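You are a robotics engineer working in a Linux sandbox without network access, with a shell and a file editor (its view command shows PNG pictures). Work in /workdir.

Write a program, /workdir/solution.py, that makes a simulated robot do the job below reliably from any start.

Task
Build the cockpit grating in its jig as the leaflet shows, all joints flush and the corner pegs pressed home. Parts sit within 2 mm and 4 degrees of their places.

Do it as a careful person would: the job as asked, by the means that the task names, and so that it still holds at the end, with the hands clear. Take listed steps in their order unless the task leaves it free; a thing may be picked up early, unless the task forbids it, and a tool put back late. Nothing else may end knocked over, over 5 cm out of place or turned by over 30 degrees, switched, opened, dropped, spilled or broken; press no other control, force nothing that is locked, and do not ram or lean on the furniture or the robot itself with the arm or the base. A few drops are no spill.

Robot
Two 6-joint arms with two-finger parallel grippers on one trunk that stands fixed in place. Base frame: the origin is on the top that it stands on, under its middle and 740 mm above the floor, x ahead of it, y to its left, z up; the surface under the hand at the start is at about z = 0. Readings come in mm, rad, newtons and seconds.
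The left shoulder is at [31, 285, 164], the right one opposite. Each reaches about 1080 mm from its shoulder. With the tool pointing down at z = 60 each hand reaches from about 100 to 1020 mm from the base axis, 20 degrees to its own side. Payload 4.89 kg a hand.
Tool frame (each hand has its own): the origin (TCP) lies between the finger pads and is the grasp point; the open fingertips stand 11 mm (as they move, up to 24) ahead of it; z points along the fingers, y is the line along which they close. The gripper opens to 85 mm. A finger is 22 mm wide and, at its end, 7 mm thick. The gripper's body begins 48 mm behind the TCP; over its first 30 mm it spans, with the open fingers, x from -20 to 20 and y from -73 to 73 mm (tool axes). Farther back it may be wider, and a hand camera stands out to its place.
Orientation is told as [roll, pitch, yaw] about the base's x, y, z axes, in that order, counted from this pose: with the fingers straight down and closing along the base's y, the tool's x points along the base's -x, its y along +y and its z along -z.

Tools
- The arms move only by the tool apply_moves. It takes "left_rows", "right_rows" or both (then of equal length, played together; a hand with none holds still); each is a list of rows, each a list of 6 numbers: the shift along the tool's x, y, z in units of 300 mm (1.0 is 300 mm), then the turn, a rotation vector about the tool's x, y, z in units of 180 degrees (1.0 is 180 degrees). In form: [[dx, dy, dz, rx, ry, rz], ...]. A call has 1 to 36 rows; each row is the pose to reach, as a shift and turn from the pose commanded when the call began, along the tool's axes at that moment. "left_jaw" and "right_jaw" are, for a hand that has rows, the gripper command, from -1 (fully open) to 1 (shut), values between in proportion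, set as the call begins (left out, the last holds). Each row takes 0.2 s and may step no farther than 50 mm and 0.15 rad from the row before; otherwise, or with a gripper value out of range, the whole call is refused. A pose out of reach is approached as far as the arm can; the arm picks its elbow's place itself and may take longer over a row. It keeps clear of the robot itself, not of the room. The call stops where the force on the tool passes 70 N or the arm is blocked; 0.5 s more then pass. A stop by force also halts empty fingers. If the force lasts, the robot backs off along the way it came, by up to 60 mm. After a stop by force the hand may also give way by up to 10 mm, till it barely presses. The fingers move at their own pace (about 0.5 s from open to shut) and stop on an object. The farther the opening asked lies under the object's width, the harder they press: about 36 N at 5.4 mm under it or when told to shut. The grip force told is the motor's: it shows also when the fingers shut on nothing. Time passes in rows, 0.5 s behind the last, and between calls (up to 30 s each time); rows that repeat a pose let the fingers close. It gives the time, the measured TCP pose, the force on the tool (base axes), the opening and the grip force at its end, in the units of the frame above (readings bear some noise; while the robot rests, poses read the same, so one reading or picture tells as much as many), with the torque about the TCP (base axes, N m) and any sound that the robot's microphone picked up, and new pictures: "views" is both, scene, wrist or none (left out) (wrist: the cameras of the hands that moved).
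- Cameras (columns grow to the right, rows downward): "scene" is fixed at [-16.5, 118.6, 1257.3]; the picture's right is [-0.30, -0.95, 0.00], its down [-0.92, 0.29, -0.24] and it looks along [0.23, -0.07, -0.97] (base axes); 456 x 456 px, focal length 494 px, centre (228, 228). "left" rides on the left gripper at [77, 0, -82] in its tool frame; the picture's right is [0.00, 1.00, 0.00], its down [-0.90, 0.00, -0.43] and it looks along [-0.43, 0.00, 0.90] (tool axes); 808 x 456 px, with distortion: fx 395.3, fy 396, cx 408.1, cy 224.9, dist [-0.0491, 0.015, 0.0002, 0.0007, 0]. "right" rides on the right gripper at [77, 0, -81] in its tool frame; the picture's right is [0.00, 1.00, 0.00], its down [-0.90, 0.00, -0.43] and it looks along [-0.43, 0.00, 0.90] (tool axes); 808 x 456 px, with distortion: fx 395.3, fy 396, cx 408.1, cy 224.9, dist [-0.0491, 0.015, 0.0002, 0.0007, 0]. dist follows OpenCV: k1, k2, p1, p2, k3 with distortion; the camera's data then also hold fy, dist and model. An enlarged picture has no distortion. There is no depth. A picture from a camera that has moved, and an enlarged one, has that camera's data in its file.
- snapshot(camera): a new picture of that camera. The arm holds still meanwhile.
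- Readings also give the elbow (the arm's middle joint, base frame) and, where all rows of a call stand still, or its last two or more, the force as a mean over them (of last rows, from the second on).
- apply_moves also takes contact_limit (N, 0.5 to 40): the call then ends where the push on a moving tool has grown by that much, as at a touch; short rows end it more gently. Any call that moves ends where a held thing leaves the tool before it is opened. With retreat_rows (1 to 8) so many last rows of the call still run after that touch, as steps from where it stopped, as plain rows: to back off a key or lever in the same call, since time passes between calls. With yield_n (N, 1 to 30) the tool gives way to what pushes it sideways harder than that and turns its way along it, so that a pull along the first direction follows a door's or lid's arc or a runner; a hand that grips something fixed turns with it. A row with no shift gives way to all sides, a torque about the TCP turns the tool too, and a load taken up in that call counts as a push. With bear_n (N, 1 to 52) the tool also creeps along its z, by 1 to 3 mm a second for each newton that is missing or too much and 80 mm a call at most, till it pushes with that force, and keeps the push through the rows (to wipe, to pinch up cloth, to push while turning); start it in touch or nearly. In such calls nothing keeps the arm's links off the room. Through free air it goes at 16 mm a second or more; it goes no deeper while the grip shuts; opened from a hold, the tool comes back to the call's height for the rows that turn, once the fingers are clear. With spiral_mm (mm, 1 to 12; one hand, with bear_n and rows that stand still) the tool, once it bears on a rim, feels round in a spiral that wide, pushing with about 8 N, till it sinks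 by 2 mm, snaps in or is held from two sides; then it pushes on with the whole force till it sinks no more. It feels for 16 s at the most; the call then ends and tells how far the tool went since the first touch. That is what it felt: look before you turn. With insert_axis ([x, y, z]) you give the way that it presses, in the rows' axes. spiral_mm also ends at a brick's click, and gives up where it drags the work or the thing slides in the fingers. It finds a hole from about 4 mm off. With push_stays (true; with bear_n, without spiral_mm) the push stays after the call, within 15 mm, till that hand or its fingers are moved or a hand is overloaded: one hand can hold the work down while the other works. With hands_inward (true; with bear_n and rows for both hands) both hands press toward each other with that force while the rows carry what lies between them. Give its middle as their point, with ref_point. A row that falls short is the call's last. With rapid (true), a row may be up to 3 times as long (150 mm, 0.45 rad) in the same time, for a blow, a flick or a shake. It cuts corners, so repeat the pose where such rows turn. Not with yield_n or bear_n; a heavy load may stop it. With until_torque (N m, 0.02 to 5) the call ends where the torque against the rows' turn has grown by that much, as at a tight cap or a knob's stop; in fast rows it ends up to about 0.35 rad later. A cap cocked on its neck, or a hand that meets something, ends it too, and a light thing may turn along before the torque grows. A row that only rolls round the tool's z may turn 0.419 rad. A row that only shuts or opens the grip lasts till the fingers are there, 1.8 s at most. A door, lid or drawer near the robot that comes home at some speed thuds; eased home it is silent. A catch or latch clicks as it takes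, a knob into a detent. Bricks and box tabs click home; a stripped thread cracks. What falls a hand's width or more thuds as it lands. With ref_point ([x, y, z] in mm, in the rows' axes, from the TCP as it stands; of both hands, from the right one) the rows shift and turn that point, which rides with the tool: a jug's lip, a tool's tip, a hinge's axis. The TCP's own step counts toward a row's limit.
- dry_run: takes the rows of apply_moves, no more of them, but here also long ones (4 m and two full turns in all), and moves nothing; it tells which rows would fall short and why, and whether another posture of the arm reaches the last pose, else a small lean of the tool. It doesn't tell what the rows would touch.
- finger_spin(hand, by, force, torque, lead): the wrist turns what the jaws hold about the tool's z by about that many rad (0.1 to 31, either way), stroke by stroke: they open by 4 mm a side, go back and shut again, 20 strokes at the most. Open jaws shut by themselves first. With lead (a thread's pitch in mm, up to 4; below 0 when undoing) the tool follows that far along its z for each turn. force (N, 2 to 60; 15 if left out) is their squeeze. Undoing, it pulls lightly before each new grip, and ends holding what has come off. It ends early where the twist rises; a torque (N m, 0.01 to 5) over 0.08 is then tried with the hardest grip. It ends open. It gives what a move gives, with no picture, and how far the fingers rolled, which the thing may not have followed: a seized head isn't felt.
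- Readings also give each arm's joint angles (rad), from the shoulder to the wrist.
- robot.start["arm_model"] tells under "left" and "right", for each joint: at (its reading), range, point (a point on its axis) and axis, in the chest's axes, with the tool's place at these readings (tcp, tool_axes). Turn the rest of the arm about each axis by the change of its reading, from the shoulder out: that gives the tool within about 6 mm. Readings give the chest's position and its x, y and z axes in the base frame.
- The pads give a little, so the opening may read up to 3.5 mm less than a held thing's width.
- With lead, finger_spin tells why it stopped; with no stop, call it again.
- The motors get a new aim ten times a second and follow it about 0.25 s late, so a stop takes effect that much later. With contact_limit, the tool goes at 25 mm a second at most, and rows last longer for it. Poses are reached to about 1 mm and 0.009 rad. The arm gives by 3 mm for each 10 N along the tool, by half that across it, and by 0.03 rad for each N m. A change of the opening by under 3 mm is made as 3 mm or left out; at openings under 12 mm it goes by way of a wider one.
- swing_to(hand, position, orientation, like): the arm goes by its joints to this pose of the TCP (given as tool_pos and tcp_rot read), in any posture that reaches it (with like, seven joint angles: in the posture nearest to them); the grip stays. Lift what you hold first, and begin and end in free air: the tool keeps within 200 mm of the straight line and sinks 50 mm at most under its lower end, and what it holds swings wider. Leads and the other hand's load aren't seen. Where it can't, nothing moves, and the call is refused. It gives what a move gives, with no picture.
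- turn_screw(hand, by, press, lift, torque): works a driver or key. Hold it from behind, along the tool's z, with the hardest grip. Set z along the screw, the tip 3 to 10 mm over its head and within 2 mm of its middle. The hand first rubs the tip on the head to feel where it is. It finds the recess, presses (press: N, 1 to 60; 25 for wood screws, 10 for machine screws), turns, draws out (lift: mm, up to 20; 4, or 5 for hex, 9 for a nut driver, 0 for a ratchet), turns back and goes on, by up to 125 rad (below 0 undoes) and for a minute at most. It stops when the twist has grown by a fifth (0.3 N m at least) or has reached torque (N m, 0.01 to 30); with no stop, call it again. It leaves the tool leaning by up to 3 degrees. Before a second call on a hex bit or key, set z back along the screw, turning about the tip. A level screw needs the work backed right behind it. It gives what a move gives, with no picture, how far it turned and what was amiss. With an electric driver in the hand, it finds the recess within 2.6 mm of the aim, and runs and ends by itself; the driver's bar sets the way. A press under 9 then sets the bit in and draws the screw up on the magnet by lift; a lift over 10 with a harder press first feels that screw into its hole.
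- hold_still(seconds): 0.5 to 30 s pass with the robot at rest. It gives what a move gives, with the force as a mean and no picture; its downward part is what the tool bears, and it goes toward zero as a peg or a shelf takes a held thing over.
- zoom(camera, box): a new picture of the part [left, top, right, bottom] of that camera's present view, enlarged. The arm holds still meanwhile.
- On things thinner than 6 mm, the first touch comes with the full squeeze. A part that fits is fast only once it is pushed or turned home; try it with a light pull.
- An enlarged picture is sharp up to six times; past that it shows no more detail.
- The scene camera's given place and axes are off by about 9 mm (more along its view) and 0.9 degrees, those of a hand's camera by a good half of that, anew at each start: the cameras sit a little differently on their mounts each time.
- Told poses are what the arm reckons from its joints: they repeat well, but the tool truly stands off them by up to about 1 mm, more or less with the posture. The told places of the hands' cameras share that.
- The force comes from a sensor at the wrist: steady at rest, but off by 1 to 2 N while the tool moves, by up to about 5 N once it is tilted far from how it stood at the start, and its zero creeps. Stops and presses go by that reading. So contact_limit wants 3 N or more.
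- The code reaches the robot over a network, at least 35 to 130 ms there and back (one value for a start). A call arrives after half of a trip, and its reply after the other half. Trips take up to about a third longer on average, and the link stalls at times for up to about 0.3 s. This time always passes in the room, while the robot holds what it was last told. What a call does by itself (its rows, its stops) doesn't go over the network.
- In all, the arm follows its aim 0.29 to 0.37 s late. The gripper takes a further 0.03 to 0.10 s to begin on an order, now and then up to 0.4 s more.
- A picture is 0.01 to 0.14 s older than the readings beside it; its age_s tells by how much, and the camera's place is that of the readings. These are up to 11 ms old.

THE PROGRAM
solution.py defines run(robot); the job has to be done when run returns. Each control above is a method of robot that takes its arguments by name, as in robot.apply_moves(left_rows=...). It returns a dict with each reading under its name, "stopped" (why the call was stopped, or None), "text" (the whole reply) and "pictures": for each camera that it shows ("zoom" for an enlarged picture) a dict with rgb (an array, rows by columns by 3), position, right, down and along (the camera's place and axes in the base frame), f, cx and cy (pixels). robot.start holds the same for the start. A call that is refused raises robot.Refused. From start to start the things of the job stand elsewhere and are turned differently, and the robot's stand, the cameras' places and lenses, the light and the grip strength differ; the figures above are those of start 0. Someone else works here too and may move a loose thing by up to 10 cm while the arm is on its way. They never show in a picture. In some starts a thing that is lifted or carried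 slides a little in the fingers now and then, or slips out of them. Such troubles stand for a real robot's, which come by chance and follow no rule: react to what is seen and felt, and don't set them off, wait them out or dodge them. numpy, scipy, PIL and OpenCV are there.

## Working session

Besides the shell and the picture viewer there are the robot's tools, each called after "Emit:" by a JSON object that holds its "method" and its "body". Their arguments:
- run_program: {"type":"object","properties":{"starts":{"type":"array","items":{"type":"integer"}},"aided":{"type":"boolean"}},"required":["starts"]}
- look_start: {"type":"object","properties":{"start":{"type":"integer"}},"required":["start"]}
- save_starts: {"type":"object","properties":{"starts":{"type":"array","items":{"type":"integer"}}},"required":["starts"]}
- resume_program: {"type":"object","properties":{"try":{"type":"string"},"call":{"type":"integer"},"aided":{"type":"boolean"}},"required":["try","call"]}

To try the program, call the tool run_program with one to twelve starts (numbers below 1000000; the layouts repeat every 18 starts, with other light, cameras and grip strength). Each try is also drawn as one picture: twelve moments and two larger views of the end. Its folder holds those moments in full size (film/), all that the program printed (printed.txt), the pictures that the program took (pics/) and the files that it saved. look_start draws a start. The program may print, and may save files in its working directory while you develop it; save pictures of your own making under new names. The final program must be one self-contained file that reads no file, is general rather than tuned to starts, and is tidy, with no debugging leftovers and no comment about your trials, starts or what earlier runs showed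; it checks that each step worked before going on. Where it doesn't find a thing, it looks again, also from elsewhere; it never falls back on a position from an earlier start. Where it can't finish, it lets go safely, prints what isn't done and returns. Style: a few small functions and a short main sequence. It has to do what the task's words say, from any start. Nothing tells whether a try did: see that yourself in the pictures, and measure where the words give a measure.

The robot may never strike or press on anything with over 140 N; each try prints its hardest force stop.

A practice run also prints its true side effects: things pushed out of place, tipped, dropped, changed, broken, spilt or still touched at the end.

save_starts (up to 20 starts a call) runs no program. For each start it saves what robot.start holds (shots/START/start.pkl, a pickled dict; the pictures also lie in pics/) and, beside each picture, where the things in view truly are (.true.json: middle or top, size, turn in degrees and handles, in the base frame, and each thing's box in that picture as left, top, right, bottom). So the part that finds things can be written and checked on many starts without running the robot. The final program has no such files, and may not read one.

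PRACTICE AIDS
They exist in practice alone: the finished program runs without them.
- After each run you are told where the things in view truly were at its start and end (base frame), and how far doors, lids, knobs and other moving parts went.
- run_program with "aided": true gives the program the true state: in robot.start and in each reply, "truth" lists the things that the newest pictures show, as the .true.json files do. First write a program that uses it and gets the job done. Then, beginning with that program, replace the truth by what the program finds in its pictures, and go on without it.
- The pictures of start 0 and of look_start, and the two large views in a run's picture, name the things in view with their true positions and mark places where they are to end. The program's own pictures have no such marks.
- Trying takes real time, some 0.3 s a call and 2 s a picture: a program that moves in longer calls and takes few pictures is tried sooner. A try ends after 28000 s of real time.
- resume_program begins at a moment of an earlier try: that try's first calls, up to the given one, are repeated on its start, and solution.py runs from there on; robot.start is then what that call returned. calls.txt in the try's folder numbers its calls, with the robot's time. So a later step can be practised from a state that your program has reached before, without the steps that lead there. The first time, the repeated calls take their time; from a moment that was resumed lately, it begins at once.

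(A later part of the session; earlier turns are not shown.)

```bash
cd /workdir && sed -n 1,420p solution.py
```

```text
"""Builds the cockpit grating in its jig.

Poses are 4 x 4 matrices in mm. A hand's frame has its origin at the TCP, z up the fingers and
x away from the camera. A part's frame has its origin under its middle and x along it. The jig's
frame lies on the middle of its plate, with x along the long parts.
"""
from collections import namedtuple
from contextlib import suppress
from functools import partial
from itertools import chain, compress, dropwhile

import cv2
import numpy as np
from numpy.linalg import inv, norm
from scipy.optimize import least_squares
from scipy.spatial.transform import Rotation


class Trouble(Exception):
    """A step did not work, but may the next time."""


class Failure(Exception):
    """The job can't be finished."""


# ---------------------------------------------------------------- geometry

def frame(x=0.0, y=0.0, z=0.0, roll=0.0, pitch=0.0, yaw=0.0):
    pose = np.eye(4)
    pose[:3, :3] = Rotation.from_euler("xyz", [roll, pitch, yaw]).as_matrix()
    pose[:3, 3] = x, y, z
    return pose


def numbers(pose):
    """The arguments of frame() that give this pose."""
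    return np.r_[pose[:3, 3], Rotation.from_matrix(pose[:3, :3]).as_euler("xyz")]


ACROSS = np.pi / 2
FLIP = frame(yaw=np.pi)


def carry(pose, points):
    return np.asarray(points, float) @ pose[:3, :3].T + pose[:3, 3]


def above(pose, height):
    return frame(z=height) @ pose


def apart(one, other):
    """The distance between two poses, seen from above."""
    return norm((one - other)[:2, 3])


def overlap(one, other, along, across):
    """Whether a pose lies within these distances along and across another one, seen from above."""
    return (np.abs((inv(one) @ other)[:2, 3]) < [along, across]).all()


def gap(one, other):
    """About how far two poses differ, a turn counting as at 100 mm from their origins."""
    return norm((one - other)[:3] * [70, 70, 70, 1])


def box(x, y, length, width, low, high, chamfer=0.0):
    """The corners of a box whose top edges are chamfered."""
    return np.array([(x + a * (length / 2 - c), y + b * (width / 2 - c), z)
                     for z, c in ((low, 0), (high - chamfer, 0), (high, chamfer))
                     for a in (-1, 1) for b in (-1, 1)], float)


def long_shape(width):
    teeth = [box(x, 0, 21.4, width, 10, 20, 0.8) for x in range(-100, 101, 40)]
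    return [box(0, 0, 278, width, 0, 10)] + teeth


def short_shape(width):
    teeth = [box(x, 0, 21.4, width, 0, 10) for x in range(-60, 61, 40)]
    return [box(0, 0, 198, width, 10, 20)] + teeth


def peg_shape():
    turn = np.linspace(0, 2 * np.pi, 24, endpoint=False)
    return [np.array([(r * np.cos(a), r * np.sin(a), z)
                      for z, r in ((0, 4), (1, 5), (31, 5), (32, 4)) for a in turn])]


# ---------------------------------------------------------------- the kit

# roll: the quarter turns by which a part lies on the wrong face
Kind = namedtuple("Kind", "name colour length width height shape roll", defaults=[0])
LONG_RAIL = Kind("long frame rail", "mahogany", 278, 28, 20, long_shape(28))
LONG_BATTEN = Kind("long batten", "teak", 278, 18, 20, long_shape(18))
SHORT_RAIL = Kind("short frame rail", "mahogany", 198, 28, 20, short_shape(28))
SHORT_BATTEN = Kind("short batten", "teak", 198, 18, 20, short_shape(18))
ASH_BATTEN = Kind("ash batten", "ash", 198, 18, 20, short_shape(18))
PEG = Kind("corner peg", "ash", 10, 10, 32, peg_shape())
LYING_PEG = Kind(PEG.name, "ash", 32, 10, 10, [carry(frame(-16, 0, 5, pitch=ACROSS), *PEG.shape)], 1)
# what shows from above of a peg in a cell of the grating, and the room in which it may lean
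STUB = Kind(PEG.name, "ash", 9, 9, 10, [box(0, 0, 32, 32, -20, 10)])

PLATE_TOP, GRATING_TOP = 15.0, 35.0
JIG = Kind("jig", "white", 309, 229, 7,
           [box(a * 100, b * y, 18, size, 0, 6.7, 1.5) for a in (-1, 1) for b in (-1, 1)
            for y, size in ((20, 21.25), (60, 21.25), (105.6, 12.4))]
           + [box(a * 145.6, 0, 12.4, 198, 0, 7, 2) for a in (-1, 1)])

# log(red / green) and log(green / blue), counted from those of the mat
COLOURS = {"mat": (0.0, 0.0), "white": (0.32, -0.20), "ash": (0.41, 0.04),
           "teak": (0.69, 0.37), "mahogany": (0.86, -0.05)}

LEAFLET = ([(LONG_RAIL, frame(0, y)) for y in (-85, 85)]
           + [(LONG_BATTEN, frame(0, y)) for y in (-40, 0, 40)]
           + [(SHORT_RAIL, frame(x, yaw=ACROSS)) for x in (125, -125)]
           + [(SHORT_BATTEN, frame(x, yaw=ACROSS)) for x in (80, 0, -80)]
           + [(ASH_BATTEN, frame(x, yaw=ACROSS)) for x in (40, -40)]
           + [(PEG, frame(x, y, 2)) for x in (125, -125) for y in (-85, 85)])


def rolled(kind, quarters):
    """A kind as it lies after so many quarter turns about its length."""
    if quarters % 4 == 0 or is_peg(kind):
        return kind
    width, height = (kind.height, kind.width) if quarters % 2 else (kind.width, kind.height)
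    turn = frame(z=height / 2, roll=quarters * np.pi / 2) @ frame(z=-kind.height / 2)
    return kind._replace(width=width, height=height, roll=(kind.roll + quarters) % 4,
                         shape=[carry(turn, corners) for corners in kind.shape])


def postures(kind):
    """The ways in which a part of a kind may rest."""
    return [LYING_PEG, PEG] if is_peg(kind) else [rolled(kind, quarters) for quarters in range(4)]


def is_long(kind):
    return kind.length == LONG_RAIL.length


def is_short(kind):
    return kind.length == SHORT_RAIL.length


def is_peg(kind):
    return kind.name == PEG.name


def heights(kind, pose):
    """The heights of all corners of a part."""
    return carry(pose, np.concatenate(kind.shape))[:, 2]

# ---------------------------------------------------------------- seeing

class View:
    """One picture of a hand's camera, freed of distortion."""

    def __init__(self, arm, picture):
        self.arm, self.hand, self.opening = arm, arm.pose, arm.opening
        self.lens = np.array([[picture["f"], 0, picture["cx"]],
                              [0, picture.get("fy", picture["f"]), picture["cy"]], [0, 0, 1]])
        rgb = picture["rgb"].astype(np.float32)
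        if "dist" in picture:
            rgb = cv2.undistort(rgb, self.lens, np.asarray(picture["dist"], float))
        self.told = frame(*picture["position"])
        axes = np.c_[picture["right"], picture["down"], picture["along"]]
        self.told[:3, :3] = Rotation.from_matrix(axes).as_matrix()
        rgb = cv2.GaussianBlur(rgb, (0, 0), 0.6)
        self.light = rgb.mean(axis=2)
        self.tint = -np.diff(np.log(rgb + 4), axis=2)

    @property
    def camera(self):
        return self.told @ self.arm.mount_error

    def pixels(self, pose, points):
        seen = carry(inv(self.camera) @ pose, points) @ self.lens.T
        return seen[:, :2] / np.maximum(seen[:, 2:], 5)

    def cover(self, pose, shape):
        """The pixels that a shape at this pose covers."""
        mask = np.zeros(self.light.shape, np.uint8)
        for corners in shape:
            hull = cv2.convexHull(np.int32(np.round(self.pixels(pose, corners) * 16)))
            cv2.fillConvexPoly(mask, hull, 1, shift=4)
        return mask > 0

    def clear(self, colour):
        """The pixels that neither the fingers nor the built parts of a colour take up."""
        inner, tip = self.opening / 2 - 1.5, -reach_of_tips(self.opening)
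        fingers = [box(0, side * (inner + thick / 2), wide, thick, tip + low, tip + high)
                   for side in (-1, 1)
                   for wide, thick, low, high in ((25, 10, -1, 12), (25, 16, 8, 45), (34, 45, 40, 60))]
        built = [carry(self.arm.jig @ place, corners) for kind, place in self.arm.bench.built
                 if kind.colour == colour for corners in kind.shape]
        mask = cv2.dilate(np.uint8(self.cover(np.eye(4), built)), np.ones((7, 7))) == 0
        mask &= ~self.cover(self.hand, fingers)
        mask[:4] = mask[-4:] = mask[:, :4] = mask[:, -4:] = False
        return mask

    def likeness(self, colour):
        """1 where a pixel has this colour, falling to 0 at any other known one."""
        if colour == "dark":
            return 1 - self.light / np.percentile(self.light, 90)
        own = np.float32(COLOURS[colour])
        off = self.tint - self.arm.mat_tint - own
        others = [np.float32(c) - own for name, c in COLOURS.items() if name != colour]
        return np.clip(1 - np.max([off @ c / (c @ c) for c in others], axis=0), 0, 1)


def sample(image, pixels):
    grid = np.float32(pixels).reshape(len(pixels), -1, 2)
    return cv2.remap(np.float32(image), grid, None, cv2.INTER_LINEAR).reshape(pixels.shape[:-1])


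def outline(view, shape, pose, clear):
    """Points on the visible outline of a shape, and its outward normals in the picture."""
    points, normals = [np.zeros((0, 3))], [np.zeros((0, 2))]
    for corners in shape:
        pixels = view.pixels(pose, corners)
        ring = cv2.convexHull(np.float32(pixels), returnPoints=False).ravel()
        sides = pixels[np.roll(ring, -1)] - pixels[ring]
        counts = np.diff(np.round(np.cumsum(norm(sides, axis=1)) / 3.5), prepend=0)
        for a, b, along, count in zip(ring, np.roll(ring, -1), sides, np.int32(counts.clip(0, 80))):
            if count:
                share = (np.arange(count)[:, None] + 1) / (count + 1)
                points.append(corners[a] + share * (corners[b] - corners[a]))
                normals.append(np.tile([along[1], -along[0]] / norm(along), (count, 1)))
    points, normals = np.concatenate(points), np.concatenate(normals)
    if not len(points):
        return points, normals
    pixels = view.pixels(pose, points)
    keep = sample(clear, pixels) > 0.9
    keep &= sample(view.cover(pose, shape), pixels + 2.5 * normals) < 0.1
    return points[keep], normals[keep]


Edges = namedtuple("Edges", "points normals pixels found")


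def find_edges(view, shape, pose, likeness, clear, reach, swell):
    """Where the picture's likeness drops, within reach pixels of the shape's swollen outline."""
    points, normals = outline(view, shape, pose, clear)
    if not len(points):
        return Edges(points, normals, normals, np.zeros(0, bool))
    pixels, span = view.pixels(pose, points) + swell * normals, max(6, int(reach))
    steps = np.arange(-4 * reach - 2 * span, 4 * reach + 2 * span + 1) / 4
    line = pixels[:, None] + steps[None, :, None] * normals[:, None]
    beside = normals[:, None, ::-1] * [1, -1]
    total = np.cumsum(np.mean([sample(likeness, line + k * beside) for k in (-1, 0, 1)], 0), 1)
    drop = (2 * total[:, span:-span] - total[:, :-2 * span] - total[:, 2 * span:]) / span
    steps = steps[span:-span] + 1 / 8
    drop *= sample(clear, line)[:, span:-span]
    best = np.argmax(drop * (1 - 0.3 * np.abs(steps) / reach), axis=1)
    peak = drop[np.arange(len(best)), best]
    weight = np.clip(drop - 0.5 * peak[:, None], 0, None) + 1e-9
    weight *= np.abs(steps - steps[best, None]) <= span / 4
    shift = weight @ steps / weight.sum(axis=1)
    found = (peak > 0.1) & (np.abs(shift) <= reach)
    return Edges(points, normals, pixels + shift[:, None] * normals, found)


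def misfit(view, pose, edges):
    """How far the found edges lie from the outline, in pixels."""
    off = ((view.pixels(pose, edges.points) - edges.pixels) * edges.normals).sum(axis=1)
    return np.where(edges.found, off, 0)


Fit = namedtuple("Fit", "kind pose points errors")


def fit(views, kind, pose, spread, reaches, colour=None):
    """Moves a pose, by about the spread, till the kind's outline lies on the pictures' edges.
    The errors tell how many pixels each point of the outline stays from an edge."""
    maps = [(view.likeness(colour or kind.colour), view.clear(kind.colour)) for view in views]
    change = np.zeros(7)  # in units of the spread, then the outline's swell in pixels

    def moved(c):
        return pose @ frame(*c[:6] * spread)

    def off(c):
        return np.concatenate([misfit(view, moved(c), edge) + c[6] * edge.found
                               for view, edge in zip(views, edges)])

    for reach in reaches:
        edges = [find_edges(view, kind.shape, moved(change), *pair, reach, change[6])
                 for view, pair in zip(views, maps)]
        slope = np.array([off(change + 0.01 * d) - off(change) for d in np.eye(7)]).T / 0.01
        for scale in (reach, reach / 3, reach / 5, reach / 5):
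            error = off(change)
            weighted = slope.T * 2 / (1 + (error / scale) ** 2)
            change -= np.linalg.solve(weighted @ slope + np.eye(7), weighted @ error + change)
    points, _, _, found = (np.concatenate(column) for column in zip(*edges))
    return Fit(kind, moved(change), points, np.where(found, np.abs(off(change)), np.inf))


def quality(match):
    """About the share of a fit's outline that lies right on edges."""
    return np.exp(-match.errors ** 2 / 2).sum() / (len(match.errors) + 5)


def agrees(match, sides=(-1, 1)):
    """Whether these sides of a fit's outline lie on edges, and what is in view of its ends."""
    x, y, on_edge = *match.points[:, :2].T, match.errors < 2.2
    at_end = np.abs(x) > match.kind.length / 2 - 0.01 - (match.kind is LYING_PEG)
    ends = [on_edge[at_end & (x * sign > 0)] for sign in (-1, 1)]
    sides = [on_edge[~at_end & (y * sign > 0)] for sign in sides]
    return (all(len(end) < 2 or end.mean() >= 0.4 for end in ends)
            and all(len(side) > 2 and side.mean() > 0.5 for side in sides))


def plan_view(views, colour, corner, size, cell):
    """A map of a colour in the plane z = 0 of the pose corner, from the steepest view of each
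    cell; rows run along y. Cells that no view shows are NaN."""
    plan, steepest = np.full(size[::-1], np.nan, np.float32), np.zeros(size[::-1])
    x, y = np.meshgrid(np.arange(size[0]) * cell, np.arange(size[1]) * cell)
    cells = np.c_[x.ravel(), y.ravel(), np.zeros(x.size)]
    for view in views:
        pixels = view.pixels(corner, cells).reshape(*x.shape, 2)
        eye = (inv(corner) @ view.camera)[:3, 3]
        steep = eye[2] / np.hypot(np.hypot(x - eye[0], y - eye[1]), eye[2])
        better = (sample(view.clear(colour), pixels) > 0.9) & (steep > np.maximum(steepest, 0.6))
        plan[better] = sample(view.likeness(colour), pixels)[better]
        steepest[better] = steep[better]
    return plan


def search(views, kind, centre, half):
    """Likely poses of things of a kind, level with a centre and within half (x, y) of it."""
    poses = []
    for posture in postures(kind) if is_peg(kind) else [kind]:
        for pose in footprints(views, posture, centre, half):
            if not any(overlap(other, pose, kind.length / 2, kind.width) for other in poses):
                poses.append(pose)
    return [pose for pose in poses if pose[0, 3] < views[0].arm.bench.foot(pose[1, 3], 5) + 15]


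def footprints(views, kind, centre, half):
    """The poses at which a kind's colour fills its footprint, the best first."""
    cell = 1.0 if is_peg(kind) else 2.0
    corner = frame(*centre[:3, 3] + [-half[0], -half[1], kind.height / 2])
    size = int(2 * half[0] / cell), int(2 * half[1] / cell)
    plan = plan_view(views, kind.colour, corner, size, cell)
    mask, unseen = np.uint8(plan > 0.5), np.isnan(plan)
    patches = mask | unseen & cv2.dilate(mask, np.ones((21, 21)))
    found = []
    for left, top, wide, high, area in cv2.connectedComponentsWithStats(patches)[2][1:]:
        if area * cell ** 2 > 0.4 * kind.length * kind.width:
            found += bars(np.float32(np.dstack([mask, ~unseen])), kind, cell,
                          np.array([left + wide / 2, top + high / 2]), np.hypot(wide, high))
    return [corner @ frame(*place * cell, -kind.height / 2, yaw=yaw)
            for _, place, yaw in sorted(found, key=lambda bar: -bar[0])]


def bars(maps, kind, cell, middle, extent):
    """Rectangles of a kind's size that a colour fills, where it is seen, and does not run past:
    their score, place and yaw. The maps tell where the colour is, and what is seen."""
    def mean(image, length, width):
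        return cv2.blur(image, (int(length / cell) | 1, int(width / cell) | 1))

    margin = 3 + kind.height / 5
    core = min(kind.width, kind.height)  # it may lie on its side
    side = int(extent + 4 * margin / cell)
    ends, beyond, sides = (int((size + margin + 2) / cell)
                           for size in (kind.length / 2, kind.length / 2 + kind.width, kind.width / 2))
    for yaw in np.radians(np.arange(-90, 90, 10 if is_peg(kind) else 2)):
        turn = frame(yaw=yaw)[:2, :2]
        warp = np.c_[turn, middle - turn @ [side / 2, side / 2]]
        mask, seen = cv2.split(cv2.warpAffine(maps, warp, (side, side),
                                              flags=cv2.WARP_INVERSE_MAP | cv2.INTER_LINEAR))
        across, along = mean(mask, 5, core), mean(mask, kind.length, 5)
        seen = np.maximum(mean(seen, kind.length, core), 0.5)
        near, far = (np.array([np.roll(across, way * step, 1) for way in (-1, 1)])
                     for step in (ends, beyond))  # another part may lie across an end
        score = (mean(mask, kind.length, core) / seen - 0.1 * (1 - seen)
                 - 0.15 * near.sum(axis=0) - 0.35 * np.minimum(near, far).max(axis=0)
                 - 0.3 * (np.roll(along, sides, 0) + np.roll(along, -sides, 0)))
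        if score.max() > 0.58:
            score = mean(score, 5, 5)
            peaks = (score > 0.56) & (score == cv2.dilate(score, np.ones((9, 9))))
            for row, column in np.argwhere(peaks):
                yield score[row, column], warp @ [column, row, 1], yaw


ANYHOW = np.array([6, 6, 8, 0.1, 0.08, 0.06])
ASLANT = np.array([6, 6, 8, 0.1, 0.4, 0.3])


def identify(views, kind, guess):
    """The best fit of a part near a guess, on whichever of its faces it lies."""
    matches = [fit(views, posture, guess, ASLANT if posture is LYING_PEG else ANYHOW, (12, 8, 4, 2))
               for posture in postures(kind)]
    return max(matches, key=lambda match: quality(match) - 0.03 * bool(match.kind.roll))


def likely(views, kind):
    """The few poses on the whole bench at which a thing of a kind most likely lies."""
    def rating(guess):
        nearest = sorted(views, key=lambda view: apart(view.camera, guess))[:3]
        return max(quality(identify([view], kind, guess)) for view in nearest)

    return sorted(search(views, kind, frame(380), (350, 890)), key=rating, reverse=True)[:6]


def rectangle(points):
    """The pose, with x along it, and the size of the least rectangle round these points."""
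    (x, y), (one, other), angle = cv2.minAreaRect(np.float32(points))
    return frame(x, y, yaw=np.radians((angle + 90 * (one < other)) % 180)), np.sort([one, other])


def plates(views):
    """The poses of white patches of the jig's size, with x toward the robot's left."""
    corner = frame(100, -800, PLATE_TOP)
    white = np.uint8(plan_view(views, JIG.colour, corner, (260, 800), 2) > 0.5)
    for step, size in ((cv2.MORPH_CLOSE, 5), (cv2.MORPH_OPEN, 21)):
        white = cv2.morphologyEx(white, step, np.ones((size, size)))
    for patch in cv2.findContours(white, cv2.RETR_EXTERNAL, cv2.CHAIN_APPROX_SIMPLE)[0]:
        pose, size = rectangle(2 * patch)
        if np.abs(size - [JIG.width, JIG.length]).max() < 40:
```

```bash
cd /workdir && sed -n 420,830p solution.py
```

```text
        if np.abs(size - [JIG.width, JIG.length]).max() < 40:
            yield corner @ pose


# ---------------------------------------------------------------- moving

DOWN = 0.44  # the hand's pitch at which its camera looks straight down
TCP = np.zeros(3)
CAMERA = np.array([-77.0, 0.0, 82.0])
WRIST_OFFSET = 133.0  # how far the wrist stands beside the plane of the arm
NEAREST, FARTHEST = 270.0, 880.0  # from its own base that an upright hand can work
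ROOMY = 480.0  # the x up to which a raised hand is clear of the leaflet
WIDE = 85.0


def reach_of_tips(opening):
    """How far the fingertips stand ahead of the TCP."""
    return float(np.interp(opening, [0, 20, 30, 40, 60, 85], [24.1, 24.1, 23.6, 22.6, 19, 10.8]))


def camera_at(x, y, z, pitch=DOWN, yaw=0.0):
    """The pose of a hand whose camera is at this place."""
    return frame(x, y, z, 0, pitch, yaw) @ frame(*-CAMERA)


class Arm:
    def __init__(self, bench, robot, name):
        self.bench, self.robot, self.name = bench, robot, name
        self.base = np.array(robot.start["arm_model"][name]["point"][0][:2])
        self.side = np.sign(self.base[1])
        self.read(robot.start)
        self.aim, self.parking = self.pose, frame(-230, self.side * 780, 480, yaw=self.side)
        self.mount_error, self.mat_tint, self.jig, self.plan = np.eye(4), None, None, None

    def read(self, reply):
        self.pose = frame(*reply[self.name + "_tool_pos"], *reply[self.name + "_tcp_rot"])
        self.opening = reply[self.name + "_grip_width"]

    def unwound(self, pose):
        """A pose's numbers, with the yaw counted within the range of the wrist."""
        *rest, yaw = numbers(pose)
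        x, y = pose[:2, 3] - self.base
        heading = np.arctan2(y, x) + self.side * np.arcsin(min(1, WRIST_OFFSET / np.hypot(x, y)))
        return np.r_[rest, heading + (yaw - heading + np.pi) % (2 * np.pi) - np.pi]

    def path(self, goals, pivot, step, turn):
        """Poses a row apart, from the present aim through the goals. The pivot, a point in the
        hand's frame, goes straight."""
        knots = [np.r_[carry(pose, pivot), self.unwound(pose)[3:]] for pose in (self.aim, *goals)]
        poses = []
        for here, goal in zip(knots, knots[1:]):
            count = int(max(norm((goal - here)[:3]) / step, norm((goal - here)[3:]) / turn)) + 1
            poses += [frame(*p) @ inv(frame(*pivot)) for p in np.linspace(here, goal, count + 1)[1:]]
        return poses

    def rows(self, poses):
        """The poses as rows: shifts and turns from the present aim, along the tool's axes."""
        rows = [np.zeros(6)]
        for step in inv(self.aim) @ poses:
            turn = Rotation.from_matrix(step[:3, :3]).as_rotvec() / np.pi
            if norm(turn - rows[-1][3:]) > 1:  # past half a turn
                turn *= 1 - 2 / norm(turn)
            rows.append(np.r_[step[:3, 3] / 300, turn])
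        return {self.name + "_rows": (np.array(rows[1:]) * [-1, 1, -1, -1, 1, -1]).tolist()}

    def reaches(self, *goals, pivot=TCP):
        """Whether the arm could go through these goals."""
        try:
            reply = self.robot.dry_run(**self.rows(self.path(goals, pivot, 400, 0.8)))
        except self.robot.Refused as refusal:
            return False
        return "every row is in reach" in reply["text"]

    def play(self, poses, **options):
        """One call of rows. Gives why it was stopped, or None."""
        try:
            reply = self.robot.apply_moves(**self.rows(poses), **options)
        except self.robot.Refused as refusal:
            raise Trouble(f"a move was refused: {refusal}") from refusal
        self.read(reply)
        lag = numbers(inv(poses[-1]) @ self.pose)
        self.aim = poses[-1] @ frame(*lag / 4) if norm(lag) < 2.5 else self.pose
        if reply["stopped"]:
            self.aim = self.pose
        return reply["stopped"]

    def go(self, *goals, pivot=TCP, step=45, opening=None):
        """Goes through the goals in free air, and sets the fingers as it begins."""
        goals = goals or [self.aim]
        jaw = {} if opening is None else {self.name + "_jaw": max(-1.0, 1 - opening / 42.6)}
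        poses, setbacks = list(goals), 0
        while poses:
            poses = self.path(poses, pivot, step, 0.11)
            leg, poses = poses[:24], poses[24:]
            stopped = self.play(leg if poses else leg + leg[-1:] * 2, **jaw)
            misses = [gap(self.pose, pose) for pose in leg]
            if stopped or misses[-1] > 5:
                setbacks += 1  # the arm may lag behind, or fall short of a row on the way
                poses = (leg[np.argmin(misses) + 1:] or leg[-1:]) + poses
            if stopped or setbacks > 6:
                raise Trouble(f"the {self.name} arm was held up: {stopped or 'out of reach'}")

    def trim(self, goal):
        """Goes to a goal as closely as the arm's steps allow."""
        self.go(goal)
        for _ in range(3):
            off = self.unwound(goal) - self.unwound(self.pose)
            off *= np.abs(off) > [0.6, 0.6, 0.7, 0.006, 0.006, 0.005]
            if not off.any():
                break
            self.go(frame(*numbers(self.aim) + off))

    def sink(self, depth, force=5.5):
        """Goes straight down till it touches. Gives whether it did."""
        poses = self.path([above(self.aim, -depth)], TCP, max(4, depth / 30), 0.11)
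        return bool(self.play(poses + poses[-1:] * 2, contact_limit=force))

    def lower(self, goal, halt=0):
        """Goes over a goal and down to it, or till it touches. On the way it may halt, so high
        above the goal, and trim its course."""
        self.go(above(goal, self.aim[2, 3] - goal[2, 3]))
        if halt and not self.sink(self.pose[2, 3] - goal[2, 3] - halt):
            self.trim(above(goal, halt))
        self.sink(self.pose[2, 3] - goal[2, 3])

    def bear(self, force, rows=10, **options):
        """Presses straight down with this force."""
        down = self.aim[2, :3] * [1, -1, 1]
        return self.play([self.aim] * rows, bear_n=force, insert_axis=down.tolist(), **options)

    def way_to(self, goal):
        """Goals that take the empty hand up, between its base and the leaflet, to a goal."""
        ends = [self.unwound(frame(min(0, ROOMY - pose[0, 3]), 0, max(0, 200 - pose[2, 3])) @ pose)
                for pose in (self.aim, goal)]
        knots = np.linspace(*ends, 2 + int(apart(self.aim, goal) / 150))
        for knot in knots[:-1]:
            room = (NEAREST + 60) ** 2 - (knot[1] - self.base[1]) ** 2
            knot[0] = max(knot[0], self.base[0] + np.sqrt(room)) if room > 0 else knot[0]
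        return [frame(*knot) for knot in knots] + [goal]

    def travel(self, goal, opening=WIDE):
        """Takes the empty hand to a goal. The fingers move only once they are clear of things."""
        if self.pose[2, 3] < 100:
            self.go(above(self.aim, 100 - self.pose[2, 3]))
        self.go(*self.way_to(goal), opening=opening)

    def parked(self):
        return apart(self.aim, self.parking) < 10

    def park(self):
        if not self.parked():
            self.travel(self.parking)

    def suits(self, pose):
        return NEAREST < norm(self.base - pose[:2, 3]) < FARTHEST

    def look(self):
        return View(self, self.robot.snapshot(camera=self.name)["pictures"][self.name])

    def look_from(self, poses):
        """A view from the first of these poses that is in reach and has room."""
        for pose in poses:
            if self.bench.has_room(pose, 30) and self.reaches(*self.way_to(pose)):
                self.travel(pose)
                return self.look()
        raise Trouble(f"the {self.name} hand can't get there to look")


# ---------------------------------------------------------------- getting to know the bench

LANES = np.arange(-900, 900, 5)  # the y of the strips in which the bench is mapped


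class Bench:
    """The two arms, the latest pictures of the whole bench, and what is built so far."""

    def __init__(self, robot):
        self.arms = [Arm(self, robot, name) for name in ("left", "right")]
        self.built, self.views, self.surveys = [], [], 0
        self.hints, self.last_seen, self.tried = {}, [], []
        self.backdrop, self.wall = np.full(LANES.shape, np.inf), np.inf

    def other(self, arm):
        return self.arms[arm is self.arms[0]]

    def use(self, arm):
        """Gives an arm the bench to itself."""
        self.other(arm).park()
        return arm

    def map_backdrop(self):
        """Finds where big things begin behind the jig: the leaflet, and in most lanes the wall."""
        x = self.arms[0].jig[0, 3] + 140
        bare = np.fmax.reduce([mat_map([view], x, 400) for view in self.views])
        big = cv2.morphologyEx(np.uint8(bare < 0.5), cv2.MORPH_OPEN, np.ones((11, 11)))
        self.backdrop = x + 5 * np.argmax(np.c_[big, np.ones(len(LANES))], axis=1)
        self.wall = np.percentile(self.backdrop, 75)

    def foot(self, y, reach):
        """The least x at which the backdrop begins within a reach of this y."""
        return self.backdrop[np.abs(LANES - y) <= reach].min(initial=np.inf)

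    def has_room(self, hand, margin=0):
        """Whether a hand and its wrist are clear of the wall, and of the leaflet that leans back."""
        balls = carry(hand, [(0, 0, -15), (0, 0, 50), CAMERA, (0, 0, 160), (0, 0, 270)])
        return all(x + radius < self.wall
                   and (z - radius > 270 or x + radius < self.foot(y, radius) + z / 2)
                   for (x, y, z), radius in zip(balls, np.array([18, 52, 38, 58, 65]) + margin))

    def survey(self):
        """Takes new pictures of the whole bench, from other places than the last time."""
        inward, lean = [(0, 0), (170, 0.1), (80, -0.08)][self.surveys % 3]
        self.views, self.hints, self.surveys = [], {}, self.surveys + 1
        for arm in self.arms:
            self.use(arm)
            views = [arm.look_from(camera_at(x + out, arm.side * (y - inward), 430, pitch + lean)
                                   for out in (0, 50, 100))
                     for x, y, pitch in ((450, 200, 0.15), (290, 200, DOWN),
                                         (290, 600, DOWN), (450, 600, 0.15))]
            arm.mat_tint = mat_tint(views)
            self.views += views

    def spots(self, kind):
        """Where to look for a part of a kind: first where the last survey shows one."""
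        for again in (False, True, True):
            if again:
                self.survey()
            if kind.name not in self.hints:
                self.hints[kind.name] = likely(self.views, kind)
            while self.hints.get(kind.name):
                yield self.hints[kind.name].pop(0)


def mat_map(views, x, length):
    """How like the bare mat each of the lanes looks, at every 5 mm from an x on."""
    return plan_view(views, "mat", frame(x, LANES[0]), (length // 5, len(LANES)), 5)


def mat_tint(views):
    """The commonest tint among the greenish ones."""
    tints = np.concatenate([view.tint[::4, ::4][view.light[::4, ::4] > 40] for view in views])
    return np.median(tints[(tints[:, 0] < np.percentile(tints[:, 0], 40)) & (tints[:, 1] > 0)], 0)


def sight_jig(arm, guess, height):
    """Views of the jig from all round, each with the jig's pose as that view has it."""
    x, y = guess[:2, 3]
    spread = np.array([5, 5, 5, 0.01, 0.01, 0.02])
    for yaw, pitch, back, z in ((0, DOWN, -30, 340), (1.57, 0.1, 100, 260), (0, -0.3, 210, 200),
                                (-1.57, 0.1, 100, 260)):
        view = arm.look_from(camera_at(x - back * np.cos(a), y - back * np.sin(a), z + height, pitch, a)
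                             for a in yaw - np.sign(yaw or arm.side) * np.array([0, 0.4, 0.8]))
        best = max((fit([view], JIG, frame(dx, dy) @ guess, spread, (14, 10, 6, 3, 2, 2), "dark")
                    for dx in (0, -10, 10) for dy in (0, -10, 10)), key=quality)
        if quality(best) > 0.55 and len(best.errors) > 80:
            yield view, best.pose


def calibrate(arm, sights):
    """Finds the jig, and how the camera truly sits on the hand. Gives whether the views agree."""
    def poses(v):
        return frame(*v[:6]), frame(*v[6:9], yaw=v[9])

    def disagreement(v):
        error, jig = poses(v)
        offs = [numbers(inv(jig) @ view.told @ error @ inv(view.camera) @ pose)
                for view, pose in sights]
        return np.r_[(np.array(offs) * [1, 1, 1, 150, 150, 300]).ravel(), v[8] - PLATE_TOP]

    result = least_squares(disagreement, np.r_[np.zeros(6), numbers(sights[0][1])[[0, 1, 2, 5]]])
    if np.abs(result.fun).max() < 1.5:
        arm.mount_error, arm.jig = poses(result.x)
    return arm.jig is not None


def find_jig(bench, arm):
    """Lets an arm learn where the jig stands."""
    for height in (0, 40, 20):
        for guess in plates(bench.views):
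            sights = list(sight_jig(bench.use(arm), guess, height))
            if len(sights) >= 3 and calibrate(arm, sights):
                return
        bench.survey()
    raise Failure("the jig is not to be found")


# ---------------------------------------------------------------- finding a part

ON_THE_MAT = np.array([4, 4, 1.5, 0, 0, 0.06])
FROM_ABOVE = [(0, lean) for lean in (0, 0.15, -0.15, 0.3, -0.3, 0.45, -0.45, 0.6)]

Sight = namedtuple("Sight", "view kind pose")


def look_at(arm, spot, leans, distance):
    """A view of a spot from the first of these leans (about x and y) that the arm reaches."""
    return arm.look_from(frame(*spot[:2, 3], 0, *lean) @ camera_at(15, 0, distance)
                         for lean in leans)


def on_the_mat(pose):
    return pose[2, 3] == 0


def settled(match):
    """A fit's pose without its roll, and exactly on the mat where it lies there."""
    middle = frame(z=match.kind.height / 2)
    x, y, z, _, pitch, yaw = numbers(match.pose @ middle)
    if heights(match.kind, match.pose).max() < match.kind.height + 6:
        return frame(x, y, yaw=yaw)
    return frame(x, y, z, 0, pitch, yaw) @ inv(middle)


def over_the_jig(arm, pose, margin=0):
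    return overlap(arm.jig, pose, JIG.length / 2 + margin, JIG.width / 2 + margin)


def credible(view, match):
    """Whether a fit is a real part that rests on the mat, or on the jig. There the built parts
    hide some of a bar's edges, and their blurred colours may look like a peg."""
    arm, kind, pose = view.arm, match.kind, settled(match)
    if is_peg(kind):
        ash = np.median(view.likeness(kind.colour)[view.cover(match.pose, kind.shape)])
        return (agrees(match) and quality(match) > 0.68 and ash > 0.55 + 0.13 * over_the_jig(arm, pose)
                and (on_the_mat(pose) or over_the_jig(arm, pose, 20)))
    if not on_the_mat(pose) and heights(kind, pose).max() < PLATE_TOP + 8:
        return False
    return quality(match) > 0.5 if over_the_jig(arm, pose) else agrees(match) and quality(match) > 0.62


def confirm(top, kind, guesses):
    """Looks at what a view from above has shown from its side, which tells on which face it lies
    and how high. Gives the sight of it, or None if it is no part of this kind."""
    arm, first = top.arm, guesses[0]
    axis = np.array([1, 0]) if is_peg(kind) else first[:2, 0]
    away = np.sign((first - arm.jig)[:2, 3] @ [axis[1], -axis[0]])  # lest the jig hide it
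    side = look_at(arm, first, [0.55 * way * axis + [0, lean] for lean in (0, 0.2, -0.2, 0.4, -0.4)
                                for way in (away, -away)], 350)
    best = max((identify([top, side], kind, guess) for guess in guesses), key=quality)
    return Sight(top, best.kind, settled(best)) if credible(top, best) else None


def examine(arm, kind, spot):
    """Finds the part of a kind that lies nearest to a spot, or before all a bar on the jig."""
    top = look_at(arm, spot, FROM_ABOVE, 400)
    guesses = [pose for z in ([0] if is_peg(kind) else [0, 18, GRATING_TOP])
               for pose in search([top], kind, frame(*spot[:2, 3], z), (260, 260))]
    guesses.sort(key=lambda pose: apart(pose, spot)
                 + (100 if is_peg(kind) else -1000) * over_the_jig(arm, pose)
                 + 100 * sum(apart(pose, grip) < 25 for grip in arm.bench.tried))
    for _ in range(2):
        guesses = list(dropwhile(lambda pose: quality(identify([top], kind, pose)) < 0.56, guesses))
        same = [overlap(guesses[0], pose, kind.length / 2 + 20, 30) for pose in guesses]
        if guesses and (sight := confirm(top, kind, list(compress(guesses, same)))):
            return sight
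        guesses = list(compress(guesses, np.logical_not(same)))
    raise Trouble("nothing like it lies there")


def locate(bench, kind):
    """Finds a part of a kind: where one was last seen, if so, or else anywhere on the bench."""
    for spot in chain(bench.last_seen, bench.spots(kind)):
        for arm in sorted(bench.arms, key=lambda arm: norm(arm.base - spot[:2, 3])):
            with suppress(Trouble):
                sight = examine(bench.use(arm), kind, spot)
                bench.last_seen = [sight.pose]
                return sight
    raise Failure(f"no further {kind.name} is to be seen")


def stubs(views, length):
    """The poses of ash patches on so long a stretch of the grating, with x along them."""
    size = length, SHORT_RAIL.length
    corner = views[0].arm.jig @ frame(-size[0] / 2, -size[1] / 2, LONG_RAIL.height + 5)
    ash = cv2.morphologyEx(np.nan_to_num(plan_view(views, STUB.colour, corner, size, 1)),
                           cv2.MORPH_OPEN, cv2.getStructuringElement(cv2.MORPH_ELLIPSE, (5, 5)))
    count, patches = cv2.connectedComponents(np.uint8(ash > 0.55))
    for patch in (patches == label for label in range(1, count)):
        if ash[patch].max() > 0.72:
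            yield corner @ frame(z=-5) @ rectangle(np.argwhere(patch)[:, ::-1])[0]


def on_the_grating(bench):
    """The sight of a peg that has fallen on the grating or into one of its cells, or None.
    One that stands on an ash batten shows only in a slanting view."""
    arm = bench.use(min(bench.arms, key=lambda arm: norm(arm.base - arm.jig[:2, 3])))
    views = [look_at(arm, arm.jig @ frame(x), FROM_ABOVE, 280) for x in (-80, 0, 80)]
    for pose in chain(stubs(views, LONG_RAIL.length), stubs(views[:1], 140), stubs(views[2:], 140)):
        if sum(apart(pose, grip) < 10 for grip in bench.tried) < 3:
            return Sight(views[1], STUB, pose)
    return None


# ---------------------------------------------------------------- choosing how to carry a part

CARRY_HEIGHT = 55.0  # of a carried part's underside

# a part's pose where it lay, in the hand, and where it is to go
Plan = namedtuple("Plan", "arm kind part held slot")


def hold(kind, lean, ahead, clear, yaw=0.0):
    """A part's pose in a hand that leans. The fingers' lowest edge stands clear above the
    part's underside, and has the part's middle ahead of it."""
    edge = frame(11 * np.sign(lean), 0, -reach_of_tips(kind.width), pitch=-lean)
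    return edge @ frame(ahead, 0, -clear, yaw=yaw)


def holds(kind):
    """Holds to build a part in: one of its ends is in the camera's view, and the fingers stay
    above the bars that it is to cross. A part on the wrong face leaves room for the other hand."""
```

```bash
cd /workdir && sed -n 830,1230p solution.py
```

```text
    above the bars that it is to cross. A part on the wrong face leaves room for the other hand."""
    if kind is PEG or kind is STUB:
        return [hold(kind, 0, 0, kind.height - 9, yaw) for yaw in (0, ACROSS)]
    if kind is LYING_PEG:
        return [hold(kind, 0, 11, 0.7)]
    clear = kind.height - (15 if is_long(kind) else 6)
    return [hold(kind, 0, kind.length / 2 - end, clear)
            for end in ((68, 39) if kind.roll else (68, 39, kind.length - 38, 13))]


def loose_holds(kind):
    """Holds that only serve to take a part out of an awkward place."""
    if kind is PEG or kind is STUB:
        return holds(kind)
    if kind is LYING_PEG:
        return [hold(kind, lean, ahead, 0.7, yaw) for yaw in np.radians(range(-75, 91, 15))
                for lean, ahead in ((0, 0), (0, 9), (0, -9), (0.4, -2), (0.8, 0))]
    farthest = kind.length // 2 - 39
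    return [hold(kind, lean, ahead, 5) for lean in (0, 0.4, 0.8)
            for ahead in range(-farthest, farthest + 1, 40)]


def span(plan):
    """The room that the part takes between the fingers."""
    return np.ptp(carry(plan.held, np.concatenate(plan.kind.shape))[:, 1])


def finger_points(plan):
    """Points of the fingers as they stand open round the part."""
    opening = span(plan) + 8
    sections = [(z, 11, 8 if z < 8 else 13) for z in range(0, 37, 4)] + [(39, 20, 24), (48, 20, 32)]
    return carry(plan.part @ inv(plan.held),
                 [(x * half, side * (opening / 2 + y * thick), z - reach_of_tips(opening))
                  for z, half, thick in sections
                  for x in (-1, -0.5, 0, 0.5, 1) for y in (0, 0.5, 1) for side in (-1, 1)])


def in_the_jig(arm, points):
    """How many of these points touch the jig, what is built in it, or the mat round it."""
    solids = [box(0, 0, JIG.length, JIG.width, -PLATE_TOP, 0), *JIG.shape,
              box(0, 0, 600, 600, -100, -PLATE_TOP - 2)]
    solids += [carry(place, np.concatenate(kind.shape)) for kind, place in arm.bench.built]
    lows, highs = (np.array([bound(solid, axis=0) for solid in solids]) for bound in (np.min, np.max))
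    points, margin = carry(inv(arm.jig), points)[:, None], [1, 1, 0]
    return ((lows - margin < points) & (points < highs + margin)).all(axis=2).any(axis=1).sum()


def settings(arm, kind, place):
    """The poses to which an arm may bring a part: to its place in the jig, any way round, or,
    if it is on the wrong face, half tipped over to meet the other hand. For a peg they meet beside
    the jig, for a bar midway between the arms."""
    slot, (x, y) = arm.jig @ place, arm.jig[:2, 3]
    if not kind.roll:
        return [slot @ frame(yaw=turns * ACROSS) for turns in range(0, 4, 1 if kind is PEG else 2)]
    tipped = frame(z=90, roll=-arm.side * np.pi / 4)
    if kind is LYING_PEG:
        way = arm.side if arm.side * y < 30 else -arm.side
        meeting = frame(x, y + 240 * way) @ tipped @ frame(yaw=-arm.side * ACROSS)
        return [meeting] if arm.bench.other(arm).suits(slot) else []
    return [frame(arm.base[0] + 335) @ tipped @ turn
            for turn, quarters in ((np.eye(4), -arm.side), (FLIP, arm.side))
            if (kind.roll + quarters) % 4 != 2]


def route(plan, start):
    """The hand's poses that carry the part from a start to over its slot. It turns only abreast
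    of the jig, midway between the robot and the leaflet, with a bar level or else the hand upright."""
    ends = [above(pose, max(15, CARRY_HEIGHT - heights(plan.kind, pose).min()))
            for pose in (start, plan.slot)]
    lean = 0 if plan.kind is LYING_PEG else -numbers(plan.held)[4]
    hands = [pose @ inv(plan.held) for pose in ends]
    abreast = [frame(plan.arm.jig[0, 3], pose[1, 3], max(end[2, 3] for end in ends),
                     0, lean, numbers(hand)[5]) @ frame(*-plan.held[:3, 3])
               for pose, hand in zip(ends, hands)]
    return [hands[0], *abreast, hands[1]]


def feasible(plan):
    """Whether the hand has room at the part, and the arm gets there."""
    arm, grip = plan.arm, plan.part @ inv(plan.held)
    return arm.bench.has_room(grip) and arm.bench.use(arm).reaches(*arm.way_to(grip))


def aimed(plan, slots, start, *first):
    """The plan with the slot that the hand turns least for, of those in reach, or None."""
    def turn(slot):
        here, there = (plan.arm.unwound(pose @ inv(plan.held)) for pose in (start, slot))
        return abs(there[5] - here[5])

    for slot in sorted(slots, key=turn):
        plan, end = plan._replace(slot=slot), slot @ inv(plan.held)
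        away = above(end @ frame(z=45), 150)
        if plan.arm.reaches(*first, *route(plan, start), end, away, pivot=plan.held[:3, 3]):
            return plan
    return None


def choose(sight, get_holds, get_slots, tolerance):
    """The best plan that can be carried out, or None. It grips where the fingers have room, and
    away from the grips that were tried before."""
    view, bench = sight.view, sight.view.arm.bench
    taken = (view.likeness("mat") < 0.5) & ~view.cover(sight.pose, sight.kind.shape) & view.clear("mat")
    taken = np.float32(taken & on_the_mat(sight.pose))

    def doubt(plan):
        points, grip = finger_points(plan), plan.part @ inv(plan.held)
        tips = points[points[:, 2] < points[:, 2].min() + 20] * [1, 1, 0] + [0, 0, 10]
        return (20 * sample(taken, view.pixels(np.eye(4), tips)).mean()
                + 6 * np.log2(1 + in_the_jig(plan.arm, points))
                + 3 * sum(gap(grip, other) < 20 for other in bench.tried))

    def effort(plan):
        x, _, _, _, lean, skew = np.abs(numbers(inv(plan.held)))
        yaw = plan.arm.unwound(plan.part @ inv(plan.held))[5]
        return (x / 40 + 2 * lean + np.sin(2 * skew) ** 2 + skew / 2 + abs(yaw) / 10
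                + plan.arm.parked() / 2)

    ways = (sight.kind, sight.pose), (rolled(sight.kind, 2 * sight.kind.roll), sight.pose @ FLIP)
    plans = [Plan(arm, kind, part, held, None) for arm in bench.arms
             for kind, part in ways for held in get_holds(kind)]
    for plan in sorted(plans, key=lambda plan: doubt(plan) + effort(plan)):
        grip, slots = plan.part @ inv(plan.held), get_slots(plan.arm, plan.kind)
        if slots and doubt(plan) < tolerance and feasible(plan):
            if plan := aimed(plan, slots, plan.part, *plan.arm.way_to(grip)):
                bench.tried.append(grip)
                return plan
    return None


def spare_places(bench):
    """Places in the free lanes next to the jig on either side, the more central one first."""
    bench.survey()
    x, y = bench.arms[0].jig[:2, 3]
    clear = (mat_map(bench.views, x - 150, 300) > 0.5).mean(axis=1) > 0.95
    lanes = LANES[np.convolve(clear, np.ones(17), "same") == 17]
    sides = lanes[lanes < y - 210][-1:], lanes[lanes > y + 210][:1]
    return [frame(x, lane) for lane in sorted(np.concatenate(sides), key=abs)]


# ---------------------------------------------------------------- taking and carrying a part

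IN_THE_HAND = np.array([5, 1.5, 1, 0.005, 0.015, 0.008])
END_ON = np.array([1.5, 1.2, 1.5, 0.005, 0.02, 0])
NEAR, FAR = (12, 5, 3, 2), (30, 12, 5, 3, 2)  # reaches for a part that sits well, or has slid


def close_on(plan):
    """Shuts the fingers, and checks that the part is between them."""
    arm = plan.arm
    arm.plan = plan
    arm.go(opening=0)
    arm.go()
    least, slack = (plan.kind.width - 3.5, 1.2) if on_the_mat(plan.part) else (6, 12)
    if not least < arm.opening < span(plan) + slack:
        let_go(arm)
        raise Trouble("the fingers did not close on it")
    return plan


def take(plan):
    """Grips the part. Gives the plan with the part's pose and hold as they came out."""
    arm, kind, part = plan.arm, plan.kind, plan.part
    arm.travel(above(part @ inv(plan.held), 45), span(plan) + (8 if on_the_mat(part) else 14))
    match = fit([arm.look()], kind, part, ON_THE_MAT, (12, 6, 3, 2))
    if kind is not STUB and (agrees(match) or is_peg(kind) and quality(match) > 0.55):
        part = above(match.pose, part[2, 3] - match.pose[2, 3])
    elif on_the_mat(part):
        raise Trouble("it is no longer where it was seen")
    arm.lower(part @ inv(plan.held), 18)
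    held = inv(arm.pose) @ part
    edge = carry(inv(held), [(x, 0, -reach_of_tips(kind.width)) for x in (-11, 11)])[:, 2].min()
    if edge > (3 if kind is LYING_PEG else kind.height - 4):
        raise Trouble("the fingers find no room beside it")
    held = frame(held[0, 3], 0, held[2, 3], *numbers(plan.held)[3:])
    plan = close_on(plan._replace(part=arm.pose @ held, held=held))
    if on_the_mat(part) and not is_peg(kind):
        if not agrees(fit([arm.look()], kind, plan.part, IN_THE_HAND, NEAR), sides=()):
            let_go(arm)
            raise Trouble("it lies otherwise between the fingers than it should")
    return plan


def haul(plan):
    arm = plan.arm.bench.use(plan.arm)
    arm.go(*route(plan, arm.aim @ plan.held), pivot=plan.held[:3, 3], step=35)


def holding(arm):
    return arm.plan is not None and arm.opening > 5


def seen_hold(plan):
    """Looks how the part now sits in the hand."""
    arm, kind = plan.arm, plan.kind
    view = arm.look()
    if not holding(arm):
        raise Trouble("it has slipped out of the fingers")
    spread = END_ON if kind is PEG else IN_THE_HAND
    match = max((fit([view], kind, arm.pose @ plan.held, spread, reaches)
                 for reaches in ([NEAR] if is_peg(kind) else [NEAR, FAR])), key=quality)
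    return inv(arm.pose) @ match.pose if quality(match) > 0.4 else plan.held


def let_go(arm):
    """Opens the fingers and draws them off. The part is to be looked for where it was held."""
    plan, arm.plan = arm.plan, None
    arm.bench.last_seen = [arm.pose @ plan.held]
    arm.go(opening=(arm.opening if arm.opening > 5 else span(plan)) + 8)
    arm.go(arm.aim @ frame(z=45))


def set_down(plan):
    """Carries the part to a slot on the mat and leaves it there."""
    haul(plan)
    plan.arm.lower(above(plan.slot @ inv(plan.held), -5))
    let_go(plan.arm)


def put_back(arm):
    """Empties a hand: a part that it still holds goes back to where it lay, or else straight down."""
    if holding(arm) and not holding(arm.bench.other(arm)):
        try:
            set_down(arm.plan._replace(slot=arm.plan.part))
        except Trouble:
            if holding(arm):
                arm.sink(160)
    if arm.plan:
        let_go(arm)


def shift(bench, sight):
    """Takes a part from where it lies awkwardly to a free place beside the jig."""
    for place in spare_places(bench):
        if plan := choose(sight, loose_holds, lambda *_: [place, place @ FLIP], np.inf):
            return set_down(take(plan))
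    raise Trouble("neither arm reaches it")


def from_the_other_side(plan):
    """The kind and pose of a part that is held out half tipped over, as the other hand has them."""
    middle = plan.arm.pose @ seen_hold(plan) @ frame(z=plan.kind.height / 2)
    if plan.kind is LYING_PEG:
        kind, turn = PEG, frame(pitch=ACROSS) @ frame(yaw=plan.arm.side * ACROSS)
    else:
        quarters = int(np.sign(numbers(middle)[3]))
        kind, turn = rolled(plan.kind, quarters), frame(roll=-quarters * ACROSS) @ FLIP
    return rolled(kind, 2 * kind.roll), middle @ turn @ frame(z=-kind.height / 2)


def hand_over(plan, place):
    """Passes a part to the other hand, which grips it at right angles and so turns it by a
    quarter. Gives that hand's plan."""
    giver, taker = plan.arm, plan.arm.bench.other(plan.arm)
    haul(plan)
    kind, part = from_the_other_side(plan)
    held = holds(kind)[is_short(kind)]
    grip = taker.jig @ inv(giver.jig) @ part @ inv(held)
    taker.travel(grip @ frame(z=60), kind.width + 16)
    taker.trim(grip)
    below = frame(*grip[:2, 3], yaw=numbers(grip)[5])
    taken = close_on(Plan(taker, kind, below, held, None))
    let_go(giver)
    giver.park()
    if plan := aimed(taken, settings(taker, kind, place), taker.aim @ held):
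        return plan
    raise Trouble("the other arm does not reach its place")


# ---------------------------------------------------------------- building

def lay(plan):
    """Lowers a bar into the mouth of its slot, feeling for it if need be. Gives whether it is in."""
    arm, mouth = plan.arm, 6.3 if is_long(plan.kind) else 8
    arm.lower(above(plan.slot, 28) @ frame(x=-12) @ inv(plan.held))
    seat = plan.slot @ inv(seen_hold(plan))
    arm.lower(above(seat, -2), 15)
    for _ in range(2):
        if arm.pose[2, 3] - seat[2, 3] > mouth:
            arm.bear(8, spiral_mm=4)
    return arm.pose[2, 3] - seat[2, 3] < mouth


def stick(plan):
    """Feels a peg into its hole and pushes it down. Gives whether it found the hole."""
    arm = plan.arm
    arm.go(above(plan.slot, 28) @ inv(plan.held))
    seat = plan.slot @ inv(seen_hold(plan))
    arm.trim(above(seat, 22))
    for feeling in ({}, {}, {"spiral_mm": 4}):
        arm.bear(10, **feeling)
        if arm.pose[2, 3] - seat[2, 3] < 11:
            arm.bear(24)
            return True
    return False


def insert(plan):
    """Carries a part to its slot, starts it there and lets it go."""
    haul(plan)
    for _ in range(3):
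        if (stick if plan.kind is PEG else lay)(plan):
            return let_go(plan.arm)
        plan.arm.go(above(plan.arm.aim, 20))
    raise Trouble("it does not go into its place")


def press(bench, kind, place):
    """Presses a part home with the shut fingers. Gives whether they felt it at its proper height."""
    spots = [place @ frame(x, 0, kind.height + reach_of_tips(0))
             for x in ([0] if kind is PEG else [-100, 100] if is_long(kind) else [-60, 60])]
    arm = bench.use(max(bench.arms, key=lambda arm: (all(arm.suits(arm.jig @ spot) for spot in spots),
                                                     not arm.parked())))
    for spot in spots:
        top = frame(*(arm.jig @ spot)[:3, 3], yaw=0 if arm.parked() else numbers(arm.aim)[5])
        (arm.travel if apart(arm.aim, top) > 250 else arm.go)(above(top, 32), opening=0)
        arm.sink(38, 4 if kind is PEG else 8)
        for force in (32, 45) if kind is PEG else (15, 30):
            if arm.pose[2, 3] - top[2, 3] > (-0.5 if kind is PEG else 1.0):
                arm.bear(force)
        proud = arm.pose[2, 3] - top[2, 3]
        arm.go(above(top, 32))
        if kind is PEG and proud > 0.3:
            raise Trouble(f"it still stands {proud:.0f} mm too high")
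        if not -4 < proud < 1:
            return False
    return True


def seated(sight, place):
    """Whether a bar that is seen may already lie in its slot. That a short one lies on the wrong
    face is not sure to be seen there, but will be felt."""
    slot = inv(sight.view.arm.jig @ place) @ sight.pose
    off = np.abs(carry(slot, [(-80, 0, 0), (80, 0, 0)])[:, 1]).max()
    return (is_short(sight.kind) or not sight.kind.roll) and off < 6 and abs(slot[0, 3]) < 8


def bring(bench, kind, place):
    """Finds a part and takes it to its place. Gives False if it only got it part of the way."""
    fallen = kind is PEG and bench.last_seen and on_the_grating(bench)
    sight = fallen or locate(bench, LYING_PEG if kind is PEG else kind)
    if not is_peg(kind) and seated(sight, place) and press(bench, kind, place):
        return True
    plan = on_the_mat(sight.pose) and choose(sight, holds, partial(settings, place=place),
                                             2 if kind is PEG else 6)
    if not plan:
        shift(bench, sight)
        return False
    plan = take(plan)
    while plan.kind.roll:
        plan = hand_over(plan, place)
    insert(plan)
    return True


def build(bench, kind, place):
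    """Sets a part home at its place. Where a step fails, it finds the part anew."""
    bench.tried, bench.last_seen, started = [], [], False
    for attempt in range(1, 17):
        try:
            started = started or bring(bench, kind, place)
            if started and press(bench, kind, place):
                bench.built.append((kind, place))
                return
            started = False
        except Trouble as trouble:
            print(f"{kind.name}: {trouble}")
            for arm in bench.arms:
                put_back(arm)
            if attempt % 4 == 0:
                bench.last_seen = [bench.arms[0].jig]
    raise Failure(f"the {kind.name} can't be set in its place")


def prepare(bench):
    """Draws the hands back from the leaflet, and finds the jig with both."""
    for arm in bench.arms:
        x, y = arm.pose[:2, 3]
        arm.go(frame(min(x, ROOMY), arm.side * max(arm.side * y, 100), 330))
    bench.survey()
    for arm in reversed(bench.arms):
        find_jig(bench, arm)
    bench.map_backdrop()


def run(robot):
    bench = Bench(robot)
    try:
        prepare(bench)
        for kind, place in LEAFLET:
            build(bench, kind, place)
        print("The grating is built.")
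    except (Trouble, Failure) as reason:
        missing = ", ".join(kind.name for kind, _ in LEAFLET[len(bench.built):])
        print(f"Stopped, as {reason}. Not built in: {missing}.")
    for arm in bench.arms:
        with suppress(Trouble):
            put_back(arm)
            arm.park()
```

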